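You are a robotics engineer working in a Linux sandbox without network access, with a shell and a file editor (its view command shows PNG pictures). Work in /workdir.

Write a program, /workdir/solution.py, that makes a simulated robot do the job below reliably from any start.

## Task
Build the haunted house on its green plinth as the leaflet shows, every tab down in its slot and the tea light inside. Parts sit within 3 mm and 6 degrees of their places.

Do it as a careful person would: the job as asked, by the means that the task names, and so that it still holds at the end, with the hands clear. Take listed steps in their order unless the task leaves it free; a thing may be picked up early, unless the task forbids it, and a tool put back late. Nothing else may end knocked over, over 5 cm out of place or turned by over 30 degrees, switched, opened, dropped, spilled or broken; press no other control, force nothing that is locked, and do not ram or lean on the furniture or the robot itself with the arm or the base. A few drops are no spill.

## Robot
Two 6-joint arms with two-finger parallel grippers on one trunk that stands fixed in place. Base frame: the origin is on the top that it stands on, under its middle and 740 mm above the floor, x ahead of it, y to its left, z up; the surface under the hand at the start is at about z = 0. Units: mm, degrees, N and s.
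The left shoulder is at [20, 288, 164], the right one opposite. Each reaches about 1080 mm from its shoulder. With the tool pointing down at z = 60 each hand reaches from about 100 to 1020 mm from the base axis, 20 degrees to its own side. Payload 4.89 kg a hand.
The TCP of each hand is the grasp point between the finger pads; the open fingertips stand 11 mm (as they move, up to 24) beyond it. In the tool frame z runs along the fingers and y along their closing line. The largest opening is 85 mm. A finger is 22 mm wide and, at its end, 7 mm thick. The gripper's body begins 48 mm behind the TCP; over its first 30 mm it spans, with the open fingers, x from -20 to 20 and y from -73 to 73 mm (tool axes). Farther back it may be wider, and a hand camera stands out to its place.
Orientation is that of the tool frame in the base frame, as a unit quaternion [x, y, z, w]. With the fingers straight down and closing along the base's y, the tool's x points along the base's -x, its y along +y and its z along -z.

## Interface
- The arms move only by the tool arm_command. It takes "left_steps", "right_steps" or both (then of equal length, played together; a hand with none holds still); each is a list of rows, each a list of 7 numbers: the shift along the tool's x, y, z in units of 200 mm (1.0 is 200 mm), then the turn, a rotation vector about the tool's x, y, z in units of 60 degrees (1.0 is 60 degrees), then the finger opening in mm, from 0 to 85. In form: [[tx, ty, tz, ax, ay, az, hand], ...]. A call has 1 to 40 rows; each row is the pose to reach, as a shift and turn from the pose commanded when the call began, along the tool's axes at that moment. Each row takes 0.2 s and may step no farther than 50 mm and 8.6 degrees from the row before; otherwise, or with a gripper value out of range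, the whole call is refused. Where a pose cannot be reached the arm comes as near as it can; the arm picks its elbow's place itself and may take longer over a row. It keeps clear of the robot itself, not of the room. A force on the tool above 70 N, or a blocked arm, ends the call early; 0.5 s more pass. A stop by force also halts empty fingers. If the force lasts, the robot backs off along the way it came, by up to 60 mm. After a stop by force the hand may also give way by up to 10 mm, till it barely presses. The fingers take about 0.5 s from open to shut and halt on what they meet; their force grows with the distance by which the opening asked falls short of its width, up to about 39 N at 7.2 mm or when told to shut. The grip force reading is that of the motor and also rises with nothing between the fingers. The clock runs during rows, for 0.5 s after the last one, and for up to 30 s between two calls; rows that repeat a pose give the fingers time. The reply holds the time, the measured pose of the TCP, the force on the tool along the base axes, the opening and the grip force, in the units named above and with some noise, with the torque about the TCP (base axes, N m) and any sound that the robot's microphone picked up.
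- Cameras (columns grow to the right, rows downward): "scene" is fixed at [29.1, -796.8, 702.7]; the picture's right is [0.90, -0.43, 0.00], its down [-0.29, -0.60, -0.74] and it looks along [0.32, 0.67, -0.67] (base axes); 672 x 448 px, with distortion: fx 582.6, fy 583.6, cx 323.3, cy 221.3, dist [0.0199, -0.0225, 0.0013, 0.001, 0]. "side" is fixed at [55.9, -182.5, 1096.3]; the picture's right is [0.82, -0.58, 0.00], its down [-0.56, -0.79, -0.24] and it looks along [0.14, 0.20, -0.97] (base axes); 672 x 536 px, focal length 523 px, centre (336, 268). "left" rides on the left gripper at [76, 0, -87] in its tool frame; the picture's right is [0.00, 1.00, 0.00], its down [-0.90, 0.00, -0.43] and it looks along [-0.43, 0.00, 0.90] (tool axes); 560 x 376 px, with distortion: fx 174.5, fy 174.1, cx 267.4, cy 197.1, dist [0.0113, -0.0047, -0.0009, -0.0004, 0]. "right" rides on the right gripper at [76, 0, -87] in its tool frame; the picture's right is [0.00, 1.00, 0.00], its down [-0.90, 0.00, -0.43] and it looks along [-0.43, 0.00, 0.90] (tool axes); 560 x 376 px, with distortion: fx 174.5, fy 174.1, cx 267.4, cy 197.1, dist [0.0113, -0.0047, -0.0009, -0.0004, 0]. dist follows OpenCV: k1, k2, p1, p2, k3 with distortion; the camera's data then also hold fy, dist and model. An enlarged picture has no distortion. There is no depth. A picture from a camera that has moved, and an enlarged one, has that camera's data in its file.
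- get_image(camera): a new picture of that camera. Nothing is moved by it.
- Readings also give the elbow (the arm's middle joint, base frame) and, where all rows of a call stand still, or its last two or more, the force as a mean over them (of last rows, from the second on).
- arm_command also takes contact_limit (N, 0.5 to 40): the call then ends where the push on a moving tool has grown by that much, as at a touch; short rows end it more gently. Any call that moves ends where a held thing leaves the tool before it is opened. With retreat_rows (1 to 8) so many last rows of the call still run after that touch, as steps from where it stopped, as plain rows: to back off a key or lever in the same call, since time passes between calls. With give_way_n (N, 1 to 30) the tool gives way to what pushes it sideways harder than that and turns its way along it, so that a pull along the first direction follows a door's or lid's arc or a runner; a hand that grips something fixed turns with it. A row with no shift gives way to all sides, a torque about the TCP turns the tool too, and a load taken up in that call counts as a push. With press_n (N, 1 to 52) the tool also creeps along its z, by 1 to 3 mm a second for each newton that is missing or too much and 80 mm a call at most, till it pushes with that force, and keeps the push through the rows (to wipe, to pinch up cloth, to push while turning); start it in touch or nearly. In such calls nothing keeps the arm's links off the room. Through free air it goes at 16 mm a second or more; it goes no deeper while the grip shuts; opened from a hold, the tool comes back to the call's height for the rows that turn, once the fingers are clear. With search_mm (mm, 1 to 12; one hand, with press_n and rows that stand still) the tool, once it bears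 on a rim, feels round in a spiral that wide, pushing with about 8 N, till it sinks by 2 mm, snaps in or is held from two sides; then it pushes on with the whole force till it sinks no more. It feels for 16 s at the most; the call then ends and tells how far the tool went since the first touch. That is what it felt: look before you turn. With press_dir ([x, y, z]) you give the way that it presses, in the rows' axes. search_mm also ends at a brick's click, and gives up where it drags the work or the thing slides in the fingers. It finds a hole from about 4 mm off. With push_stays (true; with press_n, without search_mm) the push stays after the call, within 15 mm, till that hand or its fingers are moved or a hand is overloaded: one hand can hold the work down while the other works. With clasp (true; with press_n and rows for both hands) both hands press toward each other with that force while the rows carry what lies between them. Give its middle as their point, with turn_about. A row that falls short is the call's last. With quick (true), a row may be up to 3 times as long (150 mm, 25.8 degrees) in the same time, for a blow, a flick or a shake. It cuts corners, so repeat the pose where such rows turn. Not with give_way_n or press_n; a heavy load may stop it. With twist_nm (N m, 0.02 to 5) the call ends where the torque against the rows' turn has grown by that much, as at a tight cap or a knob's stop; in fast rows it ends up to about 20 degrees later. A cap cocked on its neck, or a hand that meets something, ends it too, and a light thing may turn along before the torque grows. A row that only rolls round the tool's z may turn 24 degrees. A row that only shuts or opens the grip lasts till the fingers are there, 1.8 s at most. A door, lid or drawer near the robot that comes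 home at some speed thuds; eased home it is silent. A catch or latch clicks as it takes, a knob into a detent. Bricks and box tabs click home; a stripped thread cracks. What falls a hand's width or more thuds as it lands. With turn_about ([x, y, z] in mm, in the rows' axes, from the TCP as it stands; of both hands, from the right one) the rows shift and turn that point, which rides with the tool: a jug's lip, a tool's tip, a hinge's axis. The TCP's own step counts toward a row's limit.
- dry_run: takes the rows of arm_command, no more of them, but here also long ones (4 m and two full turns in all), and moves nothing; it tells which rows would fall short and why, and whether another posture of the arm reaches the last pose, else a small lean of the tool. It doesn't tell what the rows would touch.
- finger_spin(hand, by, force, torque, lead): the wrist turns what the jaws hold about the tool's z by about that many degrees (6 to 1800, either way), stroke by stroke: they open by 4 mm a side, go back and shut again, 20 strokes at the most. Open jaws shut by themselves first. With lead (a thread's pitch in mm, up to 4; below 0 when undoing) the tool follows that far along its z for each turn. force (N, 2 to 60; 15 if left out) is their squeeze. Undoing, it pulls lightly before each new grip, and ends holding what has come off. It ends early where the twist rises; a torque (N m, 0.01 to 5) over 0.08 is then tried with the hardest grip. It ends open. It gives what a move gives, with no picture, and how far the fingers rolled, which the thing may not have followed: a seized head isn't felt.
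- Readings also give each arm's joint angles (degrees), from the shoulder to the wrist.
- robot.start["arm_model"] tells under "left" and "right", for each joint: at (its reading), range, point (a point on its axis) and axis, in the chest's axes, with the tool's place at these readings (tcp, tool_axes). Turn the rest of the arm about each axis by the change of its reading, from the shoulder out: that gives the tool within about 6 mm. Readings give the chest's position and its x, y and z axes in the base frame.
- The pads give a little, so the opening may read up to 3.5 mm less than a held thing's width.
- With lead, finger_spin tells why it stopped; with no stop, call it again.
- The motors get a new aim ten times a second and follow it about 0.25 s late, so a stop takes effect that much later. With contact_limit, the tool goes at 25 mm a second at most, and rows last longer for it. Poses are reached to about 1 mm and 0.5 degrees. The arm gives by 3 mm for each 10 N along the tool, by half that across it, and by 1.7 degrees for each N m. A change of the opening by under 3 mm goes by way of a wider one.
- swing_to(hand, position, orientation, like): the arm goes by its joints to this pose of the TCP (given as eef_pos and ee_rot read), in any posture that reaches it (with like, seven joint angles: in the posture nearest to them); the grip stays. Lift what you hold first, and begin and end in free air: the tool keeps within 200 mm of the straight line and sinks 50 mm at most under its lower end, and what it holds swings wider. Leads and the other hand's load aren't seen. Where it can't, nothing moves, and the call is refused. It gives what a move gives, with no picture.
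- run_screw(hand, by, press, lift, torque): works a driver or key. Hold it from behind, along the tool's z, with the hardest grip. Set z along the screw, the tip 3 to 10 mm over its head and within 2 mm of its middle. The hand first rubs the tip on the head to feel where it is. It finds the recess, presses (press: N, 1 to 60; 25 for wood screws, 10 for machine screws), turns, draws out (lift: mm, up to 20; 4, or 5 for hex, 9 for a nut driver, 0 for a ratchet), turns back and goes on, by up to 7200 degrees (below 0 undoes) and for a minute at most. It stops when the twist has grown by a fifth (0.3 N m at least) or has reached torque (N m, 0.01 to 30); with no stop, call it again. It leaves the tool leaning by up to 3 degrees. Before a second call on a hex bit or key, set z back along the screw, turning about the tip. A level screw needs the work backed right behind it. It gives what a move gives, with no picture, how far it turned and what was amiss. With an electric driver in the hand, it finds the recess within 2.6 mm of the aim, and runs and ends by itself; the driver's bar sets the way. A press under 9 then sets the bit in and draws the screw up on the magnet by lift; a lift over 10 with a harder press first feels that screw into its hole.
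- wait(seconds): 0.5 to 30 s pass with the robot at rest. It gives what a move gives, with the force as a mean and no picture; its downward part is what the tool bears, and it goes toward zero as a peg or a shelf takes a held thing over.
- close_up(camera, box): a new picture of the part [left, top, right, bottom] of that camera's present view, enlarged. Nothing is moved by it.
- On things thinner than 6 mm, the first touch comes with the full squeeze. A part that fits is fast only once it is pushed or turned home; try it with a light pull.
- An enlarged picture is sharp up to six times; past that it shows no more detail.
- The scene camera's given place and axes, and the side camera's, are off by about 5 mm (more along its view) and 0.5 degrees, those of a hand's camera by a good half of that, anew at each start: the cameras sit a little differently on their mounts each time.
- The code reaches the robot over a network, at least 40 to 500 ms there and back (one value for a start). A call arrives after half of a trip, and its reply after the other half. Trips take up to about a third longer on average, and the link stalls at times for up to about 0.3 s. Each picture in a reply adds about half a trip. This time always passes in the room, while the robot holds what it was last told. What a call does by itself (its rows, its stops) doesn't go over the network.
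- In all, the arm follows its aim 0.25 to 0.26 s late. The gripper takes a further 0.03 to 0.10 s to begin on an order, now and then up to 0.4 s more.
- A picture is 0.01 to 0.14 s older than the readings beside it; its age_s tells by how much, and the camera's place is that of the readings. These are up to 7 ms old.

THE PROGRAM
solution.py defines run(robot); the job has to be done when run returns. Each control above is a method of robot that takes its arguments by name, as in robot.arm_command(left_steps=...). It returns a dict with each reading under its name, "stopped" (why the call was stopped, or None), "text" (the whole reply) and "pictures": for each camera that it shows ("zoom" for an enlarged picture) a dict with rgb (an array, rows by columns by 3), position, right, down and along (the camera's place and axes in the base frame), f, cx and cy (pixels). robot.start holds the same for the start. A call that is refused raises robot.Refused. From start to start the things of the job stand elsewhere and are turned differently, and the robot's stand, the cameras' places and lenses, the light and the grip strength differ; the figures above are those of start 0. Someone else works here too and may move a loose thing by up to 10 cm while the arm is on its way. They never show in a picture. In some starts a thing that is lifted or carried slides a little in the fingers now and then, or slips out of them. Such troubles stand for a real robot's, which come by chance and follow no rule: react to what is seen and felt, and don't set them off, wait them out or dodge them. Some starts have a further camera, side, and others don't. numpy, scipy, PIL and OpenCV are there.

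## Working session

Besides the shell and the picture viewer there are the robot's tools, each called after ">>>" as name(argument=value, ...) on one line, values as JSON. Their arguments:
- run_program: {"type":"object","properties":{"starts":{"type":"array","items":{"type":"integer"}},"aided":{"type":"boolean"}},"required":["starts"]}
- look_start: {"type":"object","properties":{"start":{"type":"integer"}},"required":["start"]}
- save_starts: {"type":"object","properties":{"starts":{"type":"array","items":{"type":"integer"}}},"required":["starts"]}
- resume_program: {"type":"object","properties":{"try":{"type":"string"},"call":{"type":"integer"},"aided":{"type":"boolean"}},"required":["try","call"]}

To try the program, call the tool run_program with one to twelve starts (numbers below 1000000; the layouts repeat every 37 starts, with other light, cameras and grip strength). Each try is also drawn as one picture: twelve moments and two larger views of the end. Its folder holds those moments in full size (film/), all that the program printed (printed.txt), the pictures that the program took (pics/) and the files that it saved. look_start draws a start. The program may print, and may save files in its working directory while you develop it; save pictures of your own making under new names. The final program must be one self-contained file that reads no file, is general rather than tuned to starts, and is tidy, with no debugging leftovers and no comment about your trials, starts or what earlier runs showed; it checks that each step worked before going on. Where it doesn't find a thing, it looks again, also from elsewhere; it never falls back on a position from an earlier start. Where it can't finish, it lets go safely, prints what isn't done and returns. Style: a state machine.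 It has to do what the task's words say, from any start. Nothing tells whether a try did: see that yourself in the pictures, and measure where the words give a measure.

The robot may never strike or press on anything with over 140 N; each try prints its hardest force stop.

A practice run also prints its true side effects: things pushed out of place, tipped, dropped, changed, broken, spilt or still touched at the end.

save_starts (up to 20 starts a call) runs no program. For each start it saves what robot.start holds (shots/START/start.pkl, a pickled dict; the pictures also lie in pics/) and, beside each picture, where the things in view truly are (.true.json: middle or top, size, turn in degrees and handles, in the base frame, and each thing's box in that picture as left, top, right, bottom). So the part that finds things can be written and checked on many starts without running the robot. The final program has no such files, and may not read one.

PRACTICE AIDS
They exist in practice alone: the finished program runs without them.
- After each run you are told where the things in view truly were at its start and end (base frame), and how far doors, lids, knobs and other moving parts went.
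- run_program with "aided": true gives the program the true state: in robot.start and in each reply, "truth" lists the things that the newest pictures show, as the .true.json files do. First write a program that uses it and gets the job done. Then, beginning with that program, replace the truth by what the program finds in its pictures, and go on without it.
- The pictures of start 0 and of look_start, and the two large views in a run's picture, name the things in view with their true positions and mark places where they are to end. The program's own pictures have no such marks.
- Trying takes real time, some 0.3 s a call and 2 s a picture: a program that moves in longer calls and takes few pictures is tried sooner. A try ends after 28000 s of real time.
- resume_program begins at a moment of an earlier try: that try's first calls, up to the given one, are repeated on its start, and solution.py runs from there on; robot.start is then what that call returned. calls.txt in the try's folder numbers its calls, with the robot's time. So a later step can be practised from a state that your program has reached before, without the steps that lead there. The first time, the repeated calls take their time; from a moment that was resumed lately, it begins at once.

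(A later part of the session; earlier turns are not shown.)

```bash
cd /workdir && cat src/p8_finder.py src/p9_build.py
```

```text
# ----------------------------------------------------------------------------------------------------------------------
# Finding things
# ----------------------------------------------------------------------------------------------------------------------

# For the left hand: its place and yaw, and the ranges of x and y that its picture is to show.
OVERVIEWS = [((400, 240, -120), (90, 480), (0, 600)), ((330, 190, 75), (90, 500), (130, 620)),
             ((290, 130, -20), (70, 520), (-200, 350))]
CALIBRATION_VIEWS = [(10, 0, 300), (55, 50, 300), (20, -50, 270), (55, -50, 320), (25, 50, 280)]


class Finder:
    """Keeps the scene up to date from pictures."""

    def __init__(self, scene, driver, hands):
        self.scene, self.driver, self.hands = scene, driver, hands
        self.overviews = 0

    def overview(self):
        """Pictures of the whole table; each time from slightly other places."""
        pictures, change = [], (0, 1, -1)[self.overviews % 3]
        self.overviews += 1
        for hand, ((x, y, yaw), xs, ys) in itertools.product(self.hands, OVERVIEWS):
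            try:
                self.driver.go(hand, tool_pose([x + 30 * change, (y - 50 * abs(change)) * hand.side, 340],
                                               (yaw + 25 * change) * hand.side))
            except Dropped:
                raise
            except Setback:
                continue
            pictures.append(hand.photograph([(i, j * hand.side, 20) for i in xs for j in ys], 0))
        return pictures

    def learn_wood(self, pictures):
        table = np.array(list(itertools.product(range(100, 440, 10), range(-600, 600, 10), [0])), float)
        for hand in self.hands:
            seen = [sample(picture.rgb, picture.project(table[picture.shows(table)])[None])[0]
                    for picture in pictures if picture.camera is hand.camera]
            if seen:
                hand.camera.wood = np.median(np.concatenate(seen), 0)

    def best_match(self, colours, shape, rest, spread, without=None, count=3):
        """The best fit of a shape in the pictures of a colour map, among the likeliest places."""
        others = [body for body in self.scene.kit(without) if body.shape is not HOLDER]
        taken = np.ones((len(TABLE_X), len(TABLE_Y)))
        cells = np.stack(np.meshgrid(TABLE_X, TABLE_Y, indexing="ij"), -1)
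        for body in others:
            if body.shape is not PLINTH:
                taken[length(cells - body.centre[:2]) < 12] = 0
        places = colours.search(shape, shift(z=self.scene.table) @ rest, count, taken)
        matches = [fit(shape, pose, colours.pictures, np.array(spread), others, [1.0]) for _, pose in places]
        return max(matches, key=lambda match: match.support * bool(match))

    def find_plinth(self, colours):
        match = self.best_match(colours, PLINTH, shift(z=PLINTH_TOP), (6, 6, 3, 0, 0, 4), self.scene.plinth)
        if match:
            self.scene.put_plinth(match.pose)
        return bool(match)

    def find_holder(self, colours, index):
        self.scene.holders[index].pose = None
        for kind in self.scene.waiting[index]:
            self.scene.parts[kind].pose = None
        match = self.best_match(colours, self.scene.loaded_holder(index), shift(z=HOLDER_TOP), (6, 6, 2, 0, 0, 2.5))
        if match:
            self.scene.put_holder(index, match.pose)

    def find_loose(self, colours, kind):
        body = self.scene.parts[kind]
        if kind is ROOF:
            match = self.best_match(colours, kind.shape, shift(z=62), (7, 7, 5, 5, 5, 6), body)
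        else:
            match = self.best_match(colours, kind.shape, shift(z=4), (4, 4, 6, 8, 8, 0), body, 6)
        body.pose = match.pose if match else None

    def survey(self):
        """Finds the plinth and, roughly, everything else; says whether the plinth was found."""
        pictures = self.overview()
        self.learn_wood(pictures)
        colours = ColourMap(pictures)
        if not self.find_plinth(colours):
            return False
        for index in range(len(HOLDER_SEATS)):
            self.find_holder(colours, index)
        for kind in (ROOF, TEA_LIGHT):
            self.find_loose(colours, kind)
        for cloth in self.scene.cloths:
            score, pose = colours.search(cloth.shape, np.eye(4), 1)[0]
            cloth.pose = pose if score > 0.15 else None
        return True

    def calibrate(self):
        """Calibrates both cameras on the plinth; says whether that worked."""
        plinth, pictures = self.scene.plinth, []
        for hand in self.hands:
            taken = []
            for slant, aside, distance in CALIBRATION_VIEWS:
                if self.driver.face(hand, plinth.points, [slant], distance, [aside], taken[-2:], without=plinth):
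                    taken.append(hand.photograph(plinth.points))
            pictures += taken
        return calibrate(plinth, pictures)

    def close_views(self, body, count=2, earlier=(), margin=18.0):
        """Pictures of a body from several sides, by whichever empty hand can get there."""
        pictures = list(earlier)
        for hand in sorted(self.hands, key=lambda hand: -hand.side * body.centre[1]):
            while not hand.load and len(pictures) < len(earlier) + count and self.driver.face(
                    hand, body.points, (25, 45), 250, earlier=pictures, without=body,
                    facing=None if pictures else body.pose[:3, 1]):
                pictures.append(hand.photograph(body.points, margin))
        return pictures

    def update(self, kind, pose):
        """Notes a part's pose; a holder goes along with the parts that stand in it."""
        index = self.scene.holder_of(kind)
        if index is not None:
            holder = self.scene.holders[index]
            seen = apply(pose, [0, 0, 0]) - apply(holder.pose @ self.scene.waiting[index][kind], [0, 0, 0])
            self.scene.put_holder(index, shift(*seen) @ holder.pose)
        self.scene.parts[kind].pose = pose

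    def examine(self, kind):
        """Measures a part where it is thought to be; says whether it is there."""
        body = self.scene.parts[kind]
        spread = (5, 5, 3, 1, 1, 3) if kind.tab else (5, 5, 5, 6, 6, 5 * (kind is ROOF))
        match = fit(kind.shape, body.pose, self.close_views(body), np.array(spread), self.scene.kit(body))
        if match:
            self.update(kind, match.pose)
        return bool(match)

    def search(self, kind):
        colours = ColourMap(self.overview())
        index = self.scene.holder_of(kind)
        if index is not None:
            self.find_holder(colours, index)
        else:
            self.find_loose(colours, kind)

    def locate(self, kind):
        """Finds a part, if need be by searching the table; says whether it was found."""
        body = self.scene.parts[kind]
        for _ in range(3):
            if body.pose is not None and self.examine(kind):
                return True
            self.search(kind)
        return body.pose is not None and self.examine(kind)


# ----------------------------------------------------------------------------------------------------------------------
# The state machine
# ----------------------------------------------------------------------------------------------------------------------

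class State(Enum):
    SURVEY = auto()
    NEXT_STEP = auto()
    LOCATE = auto()
    PICK = auto()
    CARRY = auto()
    LOWER = auto()
    SEAT = auto()
    RELEASE = auto()
    CHECK = auto()
    RECOVER = auto()
    STOP = auto()
    DONE = auto()


PAD_MIDDLE = shift(z=10)
# Parts that stand close beside built ones come down a little in front of their seats, along the plinth's y.
STAND_OFF = {LEFT_WALL: -6.0, RIGHT_WALL: -6.0, DOOR_GABLE: -6.0}


class Builder:
    """Each state is a method that does its work, checks it and returns the next state, or raises a Setback."""

    def __init__(self, robot):
        self.hands = left, right = Hand(robot, "left", 1), Hand(robot, "right", -1)
        left.other, right.other = right, left
        self.scene = Scene()
        self.driver = Driver(self.scene)
        self.finder = Finder(self.scene, self.driver, self.hands)
        self.planner = Planner(self.scene, self.driver, self.hands)
        self.kind = self.hand = self.grasp = self.variant = self.trouble = None
        self.watching, self.failed, self.setbacks = False, [], 0

    def run(self):
        state = State.SURVEY
        while state is not State.DONE:
            try:
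                state = getattr(self, state.name.lower())()
            except Setback as trouble:
                self.trouble, self.setbacks = trouble, self.setbacks + 1
                state = State.RECOVER if self.setbacks < 3 else State.STOP

    @property
    def part(self):
        return self.scene.parts[self.kind]

    def goal(self, lift=0.0, stand_off=False):
        """The pose of the part over its seat."""
        aside = STAND_OFF.get(self.kind, 0.0) * stand_off
        return self.scene.plinth.pose @ shift(0, aside, lift) @ self.variant

    def tool_for(self, pose):
        return pose @ inverse(self.hand.load.pose)

    @property
    def sinking(self):
        """How far the part goes down from its first possible touch to its seat."""
        return TAB_DEPTH if self.kind.tab else RING_HEIGHT

    def survey(self):
        if not (self.finder.survey() and self.finder.calibrate()):
            raise Setback("the plinth was not found")
        return State.NEXT_STEP

    def next_step(self):
        self.kind = next((kind for kind in STEPS if kind not in self.scene.built), None)
        self.failed, self.setbacks = [], 0
        return State.LOCATE if self.kind else State.STOP

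    def locate(self):
        if not self.finder.locate(self.kind):
            raise Setback("it was not found")
        return State.PICK

    def pick(self):
        plan = self.planner.plan(self.kind, self.failed)
        if plan is None:
            raise Setback("no grasp has room")
        hand, grasp, part = self.hand, self.grasp, _ = plan.hand, plan.grasp, self.part
        part.pose, clear = plan.source, shift(z=-grasp.depth - 25)
        self.failed.append(plan)
        hand.grip = grasp.opening
        self.driver.go(hand, part.pose @ grasp.pose @ clear, ways_near(part.pose @ grasp.pose, grasp))
        match = fit(self.kind.shape, part.pose, [hand.photograph(part.points, 15)],
                    np.array([1.5, 1.5, 0.5, 0.5, 0.5, 1.0]), self.scene.kit(part))
        if not match:
            raise Setback("it is no longer where it was")
        part.pose = match.pose
        tool = part.pose @ grasp.pose
        if not (hand.move(tool @ clear) and hand.move(tool @ shift(z=-2), 10, contact_limit=5)):
            raise Setback("the fingers met something on their way to it")
        hand.settle(tool, 0.6)
        hand.set_grip(0)
        if not -4.0 < hand.opening - grasp.width < 2.0:
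            raise Setback("the fingers did not close on it")
        error = untwist(inverse(hand.pose) @ tool) * (1, 0, 1, 0, 1, 0)
        hand.load = Body(self.kind.shape, twist(error) @ inverse(grasp.pose))
        upward = part.pose[:3, 2] if self.scene.holder_of(self.kind) is not None else UP
        self.scene.take_out(self.kind)
        part.pose = None
        free = shift(*(20 * upward)) @ hand.aim
        if not hand.follow([*line(hand.aim, free, 5), *line(free, shift(z=40) @ free, 14)]):
            raise Setback("it did not come free")
        return State.CARRY

    def carry(self):
        """Brings the part high over its seat, and the other hand's camera to where it sees both."""
        hand, scene = self.hand, self.scene
        grasp = Grasp(inverse(hand.load.pose), self.grasp.width, self.grasp.opening, self.grasp.depth)
        cost, seat = self.planner.best_variant(hand, self.kind, grasp, scene.seat(self.kind))
        if not np.isfinite(cost):
            raise Setback("there is no room to put it in as it is held")
        self.variant = inverse(scene.plinth.pose) @ seat
        highest = max(body.points[:, 2].max() for body in [scene.plinth, *(scene.parts[k] for k in scene.built)])
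        lift = max(highest + 25 - apply(seat, self.kind.shape.points)[:, 2].min(), 50)
        ways = ways_near(self.tool_for(seat), grasp)
        self.driver.go(hand, self.tool_for(self.goal(lift, True)), ways)
        low = Body(self.kind.shape, self.goal(self.sinking + 15))
        self.watching = self.driver.face(hand.other, low.points, (42, 60), 270, facing=hand.pose[:3, 1], beside=ways)
        return State.LOWER

    def inspect(self, doubt):
        """Measures the held part against the plinth, in pictures of both hands."""
        hand, scene = self.hand, self.scene
        near_seat = apply(scene.plinth.pose, np.c_[rectangle(110, 110, *self.kind.seat[:2, 3]), np.zeros(4)])
        points = np.concatenate([hand.held.points, np.clip(near_seat, *np.sort(scene.plinth.points, 0)[[0, -1]])])
        pictures = [each.photograph(points, 4) for each in (hand, hand.other)[:1 + self.watching]]
        for picture in pictures:
            match = fit(PLINTH, scene.plinth.pose, [picture], np.array([2, 2, 0.7, 0, 0, 0.7]),
                        [*scene.kit(scene.plinth), hand.held])
            if not match:
                raise Setback("the plinth is no longer where it was")
            if picture is pictures[0]:
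                scene.put_plinth(match.pose)
            picture.tool = scene.plinth.pose @ inverse(match.pose) @ picture.tool
        pads = inverse(PAD_MIDDLE) @ hand.load.pose
        spread = np.array([doubt, 0.6, doubt, 1.0, 1.5 * doubt, 1.0])
        match = fit(self.kind.shape.moved(pads), hand.pose @ PAD_MIDDLE, pictures, spread, scene.kit())
        if not match:
            raise Setback("it does not sit in the fingers as it should")
        hand.load.pose = inverse(hand.pose) @ match.pose @ pads
        if self.kind is TEA_LIGHT:
            hand.load.pose = hand.load.pose @ turn(z=yaw_of(inverse(hand.held.pose) @ self.goal()))

    def lower(self):
        self.inspect(4.0)
        if not self.hand.move(self.tool_for(self.goal(self.sinking + 15, True)), 15, contact_limit=5):
            raise Setback("it met something on its way down")
        self.inspect(1.5)
        return State.SEAT

    def offset(self):
        """The held part's shift and turn from its seat, at its foot."""
        foot = shift(z=-TAB_DEPTH * bool(self.kind.tab))
        return untwist(inverse(self.goal() @ foot) @ self.hand.held.pose @ foot)

    def align(self, lift, tolerance):
        """Lines the part up over its seat, by as many small moves as the arm's coarse steps need."""
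        for attempt in range(8):
            self.hand.move(self.tool_for(self.goal(lift + 0.7 * (attempt % 3))), 5.0)
            x, y, _, _, _, yaw = np.abs(self.offset())
            if x < 0.8 and y + np.radians(yaw) * self.kind.tab < tolerance + 0.02 * attempt:
                break
            error = self.offset() * (1, 1, 0, 0, 0, 1)
            foot = self.goal(lift - TAB_DEPTH * bool(self.kind.tab))
            self.hand.aim = foot @ twist(0.5 * error) @ inverse(foot) @ self.hand.aim

    def seat(self):
        hand, down = self.hand, -self.scene.plinth.pose[:3, 2]
        self.align(self.sinking + 2.5, 0.18 if self.kind.tab else 0.5)
        hand.press(down, 4, 8)
        if self.kind.tab and self.offset()[2] > TAB_DEPTH - 2.5:
            hand.press(down, 8, 2, search_mm=3)
        if self.kind.tab:
            hand.press(down, 9, 7)
        if self.offset()[2] > 2.0:
            raise Setback("it does not go down into its seat")
        return State.RELEASE

    def release(self):
        hand = self.hand
        self.part.pose, hand.load = self.goal(), None
        hand.set_grip(self.grasp.opening)
        if not hand.move(hand.aim @ shift(z=-self.grasp.depth - 25), 12):
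            raise Setback("the fingers did not come clear")
        return State.CHECK

    def check(self):
        pictures = [each.photograph(self.part.points) for each in (self.hand, self.hand.other)[:1 + self.watching]]
        match = fit(self.kind.shape, self.goal(), pictures, np.array([2, 2, 3, 2, 2, 2]), self.scene.kit(self.part))
        error = untwist(inverse(self.goal()) @ match.pose)
        if not match or length(error[:3]) > 2.2 or length(error[3:]) > 4:
            raise Setback("it does not sit in its place")
        self.scene.built.append(self.kind)
        return State.NEXT_STEP

    def recover(self):
        return State.STOP

    def stop(self):
        missing = [kind.name for kind in STEPS if kind not in self.scene.built]
        print(f"Not done: {', '.join(missing)} ({self.trouble})." if missing else "The haunted house is built.")
        return State.DONE


def run(robot):
    Builder(robot).run()
```

```bash
cd /workdir && cat dev/hook.py dev/lib.py dev/show.py dev/bench.py dev/fake.py dev/build.py; cat /tmp/t7.py; ls /tmp/*.py /tmp/*.pkl; ls shots | head -50
```

```text
import pickle, time, sys, traceback
np.set_printoptions(precision=2,suppress=True,linewidth=200)
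DEV=dict(t=0,pics=[],truth={},calls=0,state='')
def say(*a):
    with open('log.txt','a') as f: print('%5.0f c%d'%(DEV['t'],DEV['calls']),*a,file=f)
class Spy:
    def __init__(s,r): s.r=r; s.start=r.start; s.Refused=r.Refused
    def __getattr__(s,n):
        f=getattr(s.r,n)
        def g(**k):
            r=f(**k); DEV['calls']+=1; DEV['t']=r.get('time_s',DEV['t'])
            if r.get('truth'):
                for t in r['truth']: DEV['truth'][t['name']]=t
            if n=='close_up': DEV['z']=r['pictures']['zoom']
            extra=[l for l in r['text'].split('\n') if not l.startswith(('left_','right_','chest','time_s','truth','stopped in')) and 'joints allow' not in l] if n!='close_up' else []
            if r.get('stopped') or extra: say('      !',n,{a:b for a,b in k.items() if 'steps' not in a and a!='press_dir'},r.get('stopped'),'|'.join(extra)[:300])
            return r
        return g
_photo=Hand.photograph
def photograph(self,*a,**k):
    p=_photo(self,*a,**k); z=DEV['z']; p.number=len(DEV['pics']); DEV['pics'].append(1)
    e=dict(tag=DEV['state'],hand=self.name,data=dict(z,rgb=cv2.imencode('.png',np.asarray(z['rgb']))[1]),tool=p.tool,spheres=p.spheres,mount=self.camera.mount,wood=self.camera.wood)
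    with open('pics.pkl','ab') as f: pickle.dump(e,f)
    return p
Hand.photograph=photograph
_fit=fit
def name_of(shape):
    for k in STEPS:
        if k.shape.prisms[0].outline is shape.prisms[0].outline: return k.name
    return 'plinth' if shape is PLINTH else 'holder'
def fit(shape,guess,pictures,spread,others=(),**k):
    t=time.process_time(); m=_fit(shape,guess,pictures,spread,others,**k)
    say('    fit',name_of(shape),[p.number for p in pictures],'sup %.2f n%d'%(m.support,m.count),'at',m.pose[:3,3].round(1),'yaw %.1f tilt %.1f'%(yaw_of(m.pose),tilt_of(m.pose)),'d',untwist(inverse(guess)@m.pose),'%.1fs'%(time.process_time()-t))
    with open('fits.pkl','ab') as f: pickle.dump(dict(name=name_of(shape),frame=shape.prisms[0].frame,guess=guess,pose=m.pose,spread=spread,pics=[p.number for p in pictures],tools=[p.tool for p in pictures],mounts=[p.camera.mount for p in pictures],others=[(name_of(b.shape),b.pose) for b in others],state=DEV['state']),f)
    return m
def snapshot(b):
    sc=b.scene
    return dict(plinth=sc.plinth.pose,holders=[h.pose for h in sc.holders],waiting=[[k.name for k in w] for w in sc.waiting],parts={k.name:p.pose for k,p in sc.parts.items()},built=[k.name for k in sc.built],leaflet=sc.leaflet.pose,cloths=[c.pose for c in sc.cloths],
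      hands=[dict(mount=h.camera.mount,wood=h.camera.wood,pose=h.pose,aim=h.aim,grip=h.grip,opening=h.opening,load=h.load and h.load.pose) for h in b.hands],kind=b.kind and b.kind.name,hand=b.hand and b.hand.name,grasp=b.grasp and vars(b.grasp),variant=b.variant,watching=b.watching)
def restore(b,s):
    sc=b.scene; K={k.name:k for k in STEPS}
    sc.plinth.pose=s['plinth']; sc.leaflet.pose=s['leaflet']; sc.built=[K[n] for n in s['built']]
    for h,p in zip(sc.holders+sc.cloths,s['holders']+s['cloths']): h.pose=p
    sc.waiting=[{k:v for k,v in seats.items() if k.name in w} for seats,w in zip(HOLDER_SEATS,s['waiting'])]
    for n,p in s['parts'].items(): sc.parts[K[n]].pose=p
    b.kind=K.get(s['kind']); b.variant=s['variant']; b.watching=s['watching']; b.grasp=s['grasp'] and Grasp(**s['grasp'])
    for h,d in zip(b.hands,s['hands']):
        h.camera.mount,h.camera.wood,h.pose,h.aim,h.grip,h.opening=d['mount'],d['wood'],d['pose'],d['aim'],d['grip'],d['opening']
        h.load=None if d['load'] is None else Body(b.kind.shape,d['load'])
        if h.name==s['hand']: b.hand=h
def wrap(name):
    f=getattr(Builder,name)
    def g(self):
        DEV['state']=name+' '+(self.kind.name if self.kind else ''); say(DEV['state'].upper())
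        with open('states.pkl','ab') as o: pickle.dump(dict(call=DEV['calls'],state=name,**snapshot(self)),o)
        try: r=f(self)
        except Setback as e: say('  SETBACK',e); raise
        if name=='survey': say('  mounts',[untwist(inverse(CAMERA_MOUNT)@h.camera.mount) for h in self.hands],'plinth',self.scene.plinth.pose[:3,3],'cloths',[None if c.pose is None else c.pose[:2,3] for c in self.scene.cloths])
        return r
    setattr(Builder,name,g)
for st in State:
    if st is not State.DONE: wrap(st.name.lower())
_plan=Planner.plan
def plan(self,*a,**k):
    t=time.process_time(); p=_plan(self,*a,**k)
    if p: say('  plan',p.hand.name,'w%d o%d d%d'%(p.grasp.width,p.grasp.opening,p.grasp.depth),'tcp',p.grasp.pose[:3,3],'along',p.grasp.pose[:3,2],'%.1fs'%(time.process_time()-t))
    return p
Planner.plan=plan
_cmd=Hand.command
def command(self,poses,**o):
    try: r=_cmd(self,poses,**o)
    finally:
        b=DEV['b']
        if DEV['state'].startswith('seat') and self.load: say('    ',{k:v for k,v in o.items() if k!='press_dir'},'off',b.offset(),'F',self.force,'open',self.opening)
    if not r: say('      short',self.name,untwist(inverse(poses[-1])@self.pose),self.pose[:3,3],self.force)
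    return r
Hand.command=command
RESUME=None
def run(robot):
    b=DEV['b']=Builder(Spy(robot))
    if RESUME:
        f=open(RESUME[0],'rb')
        while True:
            s=pickle.load(f)
            if s['call']==RESUME[1] and (len(RESUME)<3 or s['state']==RESUME[2]): break
        restore(b,s); DEV['calls']=s['call']; Builder.survey=lambda self,old=Builder.survey: (setattr(Builder,'survey',old),State[s['state'].upper()])[1]
    b.run()
import glob,sys,pickle,time
sys.path.insert(0,'/workdir/dev')
exec(compile(''.join(open(p).read() for p in sorted(glob.glob('/workdir/src/p*.py'))),'/tmp/all.py','exec'))
open('/tmp/all.py','w').write(''.join(open(p).read() for p in sorted(glob.glob('/workdir/src/p*.py'))))
from util import load_start,grid,save
np.set_printoptions(precision=2,suppress=True,linewidth=170)
def tcp(r,n):
    T=shift(*r[n+'_eef_pos']); T[:3,:3]=Rotation.from_quat(r[n+'_ee_rot']).as_matrix(); return T
def draw(pic,bodies,others=(),gamma=.7):
    im=(255*(pic.rgb/255)**gamma).astype(np.uint8).copy()
    for b in bodies:
        s=Sight(pic,b,[o for o in others if o is not b])
        if len(s.pixels)<1: continue
        off,w=s.measure(.8)
        for u,o,ww in zip(s.pixels,s.outline,w):
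            cv2.circle(im,(int(u[0]*16),int(u[1]*16)),14,((0,255,255) if ww>.3 else (255,0,0)) if o else (255,255,0),-1,cv2.LINE_AA,4)
    return im
def rectify(pic,T,ar,br,res,step=10,gamma=.6):
    A,B=np.meshgrid(np.arange(*ar,res),np.arange(br[1],br[0],-res))
    im=sample(pic.rgb,pic.project(apply(T,np.stack([A,0*A,B],-1))))
    im=np.clip((im/255.)**gamma*255,0,255).astype(np.uint8)
    for x in range(int(np.ceil(ar[0]/step))*step,int(ar[1])+1,step):
        u=int(round((x-ar[0])/res))
        if u<im.shape[1]: im[::3,u]=(0,255,255); cv2.putText(im,str(x),(u+1,10),0,.35,(255,255,255))
    for y in range(int(np.ceil(br[0]/step))*step,int(br[1])+1,step):
        v=int(round((br[1]-y)/res))
        if v<im.shape[0]: im[v,::3]=(0,255,255); cv2.putText(im,str(y),(0,v-1),0,.35,(255,255,255))
    return im
def loadlog(f):
    log=pickle.load(open(f,'rb')); cams={'left':Camera(CAMERA_MOUNT),'right':Camera(CAMERA_MOUNT)}
    for e in log: e['pic']=Picture(e['data'],cams[e['hand']],e['tool'],e['spheres'])
    return log,cams
def small(im,s): return cv2.resize(np.asarray(im,np.uint8),None,fx=s,fy=s,interpolation=cv2.INTER_AREA)
def unp(f):
    out=[]; f=open(f,'rb')
    while True:
        try: out.append(pickle.load(f))
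        except EOFError: return out
def rundir(n,s=None): return sorted(glob.glob(f'/workdir/runs/{int(n):03d}_start{"*" if s is None else s}'))[0]
def getpics(d):
    P=[]
    for e in unp(d+'/pics.pkl'):
        e['data']['rgb']=cv2.imdecode(e['data']['rgb'],1); p=Picture(e['data'],Camera(e['mount'],e['wood']),e['tool'],e['spheres']); p.tag=e['tag']; p.hand=e['hand']; p.number=len(P); P.append(p)
    return P
SH={k.name:k.shape for k in STEPS}; SH.update(plinth=PLINTH,holder=HOLDER)
def fitshape(f):
    sh=SH[f['name']]; return sh.moved(f['frame']@inverse(sh.prisms[0].frame))
def showfit(P,f,scale=1):
    ims=[]
    for n,t,m in zip(f['pics'],f['tools'],f['mounts']):
        p=P[n]; p.tool=t; p.camera.mount=m
        im=draw(p,[Body(fitshape(f),f['pose'])],[Body(SH[a],b) for a,b in f['others']]); cv2.putText(im,f'{n} {p.tag}',(3,14),0,.5,(255,255,0)); ims.append(small(im,scale))
    return ims
# show.py run start scale cols  items: pN (picture) or fN (fit whose last picture is N, non-plinth) or gN (plinth fit)
exec(open('/workdir/dev/lib.py').read())
d=rundir(sys.argv[1],sys.argv[2]); P=getpics(d); F=unp(d+'/fits.pkl'); sc=float(sys.argv[3]); ims=[]
for a in sys.argv[5:]:
    n=int(a[1:])
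    if a[0]=='p':
        im=(255*(P[n].rgb/255)**.7).astype(np.uint8).copy(); cv2.putText(im,f'{n} {P[n].tag}',(3,14),0,.5,(255,255,0)); ims.append(small(im,sc))
    else: ims+=showfit(P,[f for f in F if f['pics'] and f['pics'][-1]==n and (f['name']=='plinth')==(a[0]=='g')][-1],sc)
save('/tmp/a.png',grid(ims,int(sys.argv[4])))
exec(open('/workdir/dev/lib.py').read())
import os
def cases(pattern,names):
    for d in sorted(glob.glob('/workdir/runs/'+pattern)):
        P=getpics(d)
        for f in unp(d+'/fits.pkl'):
            if len(f['pics'])!=2 or f['name'] not in names: continue
            if f['state'].startswith('lower') and f['spread'][0]>2: continue
            pics=[]
            for n,t,m in zip(f['pics'],f['tools'],f['mounts']):
                p=copy.copy(P[n]); p.tool=t; p.camera=Camera(m,p.camera.wood); p._layers={}; pics.append(p)
            yield d[-10:]+str(f['pics']),f,fitshape(f),pics,[Body(SH[a],q) for a,q in f['others']]
REF=pickle.load(open('/tmp/ref.pkl','rb')) if os.path.exists('/tmp/ref.pkl') else {}
def bench(pattern,names,n=6,reaches=(1.0,)):
    tot=[]; rnd=np.random.default_rng(1)
    for key,f,sh,pics,others in cases(pattern,names):
        sp=np.array([4,.6,4,1,6,1.]) if f['state'].startswith('lower') else np.array([5,5,3,3,3,3*(f['name']!='tea light')])
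        if key not in REF: REF[key]=max([fit(sh,g,pics,sp,others,(.3,.3,.5,.5,.7,.7,1,1)) for g in(f['guess'],f['pose'])],key=lambda m:m.sharpness).pose
        ref=REF[key]; ok=0
        for k in range(n):
            m=fit(sh,ref@twist(rnd.normal(size=6)*sp*.8),pics,sp,others,reaches)
            ok+=length(apply(m.pose,sh.points)-apply(ref,sh.points)).max()<1.3
        j=judge(sh,ref,pics,others); tot.append(ok/n)
        if ok<n-1 or j.support<.8: print('  ',key,f['state'],'ok',ok,'sup %.2f sharp %.2f'%(j.support,j.sharpness),untwist(inverse(f['pose'])@ref))
    pickle.dump(REF,open('/tmp/ref.pkl','wb')); print(names,len(tot),np.mean(tot))
class FakeRobot:
    def __init__(s,start): s.start=start
def fake(s):
    d,T=load_start(s); r=FakeRobot(d)
    L,R=Hand(r,'left',1),Hand(r,'right',-1); L.other,R.other=R,L
    scene=Scene(); P=lambda n,z: shift(*T[n]['centre'][:2],z)@turn(z=T[n]['yaw'])
    scene.put_plinth(P('house plinth',24)); scene.put_holder(0,P('wall holder',16)); scene.put_holder(1,P('figure holder',16))
    scene.parts[ROOF].pose=P('house roof',T['house roof']['centre'][2]+17.5); scene.parts[TEA_LIGHT].pose=P('battery tea light',T['battery tea light']['centre'][2]-18)
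    for c,n in zip(scene.cloths,('purple t-shirt','orange t-shirt')): c.pose=shift(*T[n]['centre'][:2])
    return scene,Driver(scene),(L,R),T
import sys,glob
parts=sorted(glob.glob('/workdir/src/p*.py'))
skip=[a[1:] for a in sys.argv[1:] if a.startswith('-')]
src=''.join(open(p).read() for p in parts if not any(s in p for s in skip))
for a in sys.argv[1:]:
    if not a.startswith('-'): src+='\n\n'+open(a).read()
open('/workdir/solution.py','w').write(src)
compile(src,'s','exec')
exec(open('/workdir/dev/lib.py').read())
exec(open('/workdir/dev/fake.py').read())
for k in STEPS:
    t=time.time(); print(k.name,len(grasps_of(k)),round(time.time()-t,1))
for s in map(int,sys.argv[1:]):
    scene,D,hands,T=fake(s); P=Planner(scene,D,hands); out=[]; t=time.time()
    for k in STEPS:
        p=P.plan(k)
        if p is None: out.append(k.name[:5]+':NONE')
        else:
            c,end=P.best_variant(p.hand,k,p.grasp,scene.seat(k)); b=scene.parts[k]
            r=[scene.room(p.hand.posture_at(ways_near(e@p.grasp.pose,p.grasp),p.grasp.opening),b).min() for e in (p.source,end)]
            out.append('%s:%s w%d l%d d%d r%d/%d'%(k.name[:5],p.hand.name[0],p.grasp.width,40*lean_cost(end@p.grasp.pose),p.grasp.depth,*r))
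        scene.take_out(k); scene.parts[k].pose=scene.seat(k); scene.built.append(k)
    print(s,round(time.time()-t),' | '.join(out),flush=True)
/tmp/D.pkl
/tmp/a.py
/tmp/all.py
/tmp/b.py
/tmp/c.py
/tmp/cal3.pkl
/tmp/k.py
/tmp/k2.py
/tmp/r1.py
/tmp/r2.py
/tmp/r3.py
/tmp/ref.pkl
/tmp/sum.py
/tmp/sv.pkl
/tmp/t1.py
/tmp/t10.py
/tmp/t11.py
/tmp/t2.py
/tmp/t3.py
/tmp/t4.py
/tmp/t5.py
/tmp/t6.py
/tmp/t7.py
/tmp/t8.py
/tmp/t9.py
0
1
10
11
12
13
14
15
16
17
18
19
2
20
21
22
23
24
25
26
27
28
29
3
30
31
32
33
34
35
36
4
5
6
7
8
9
```

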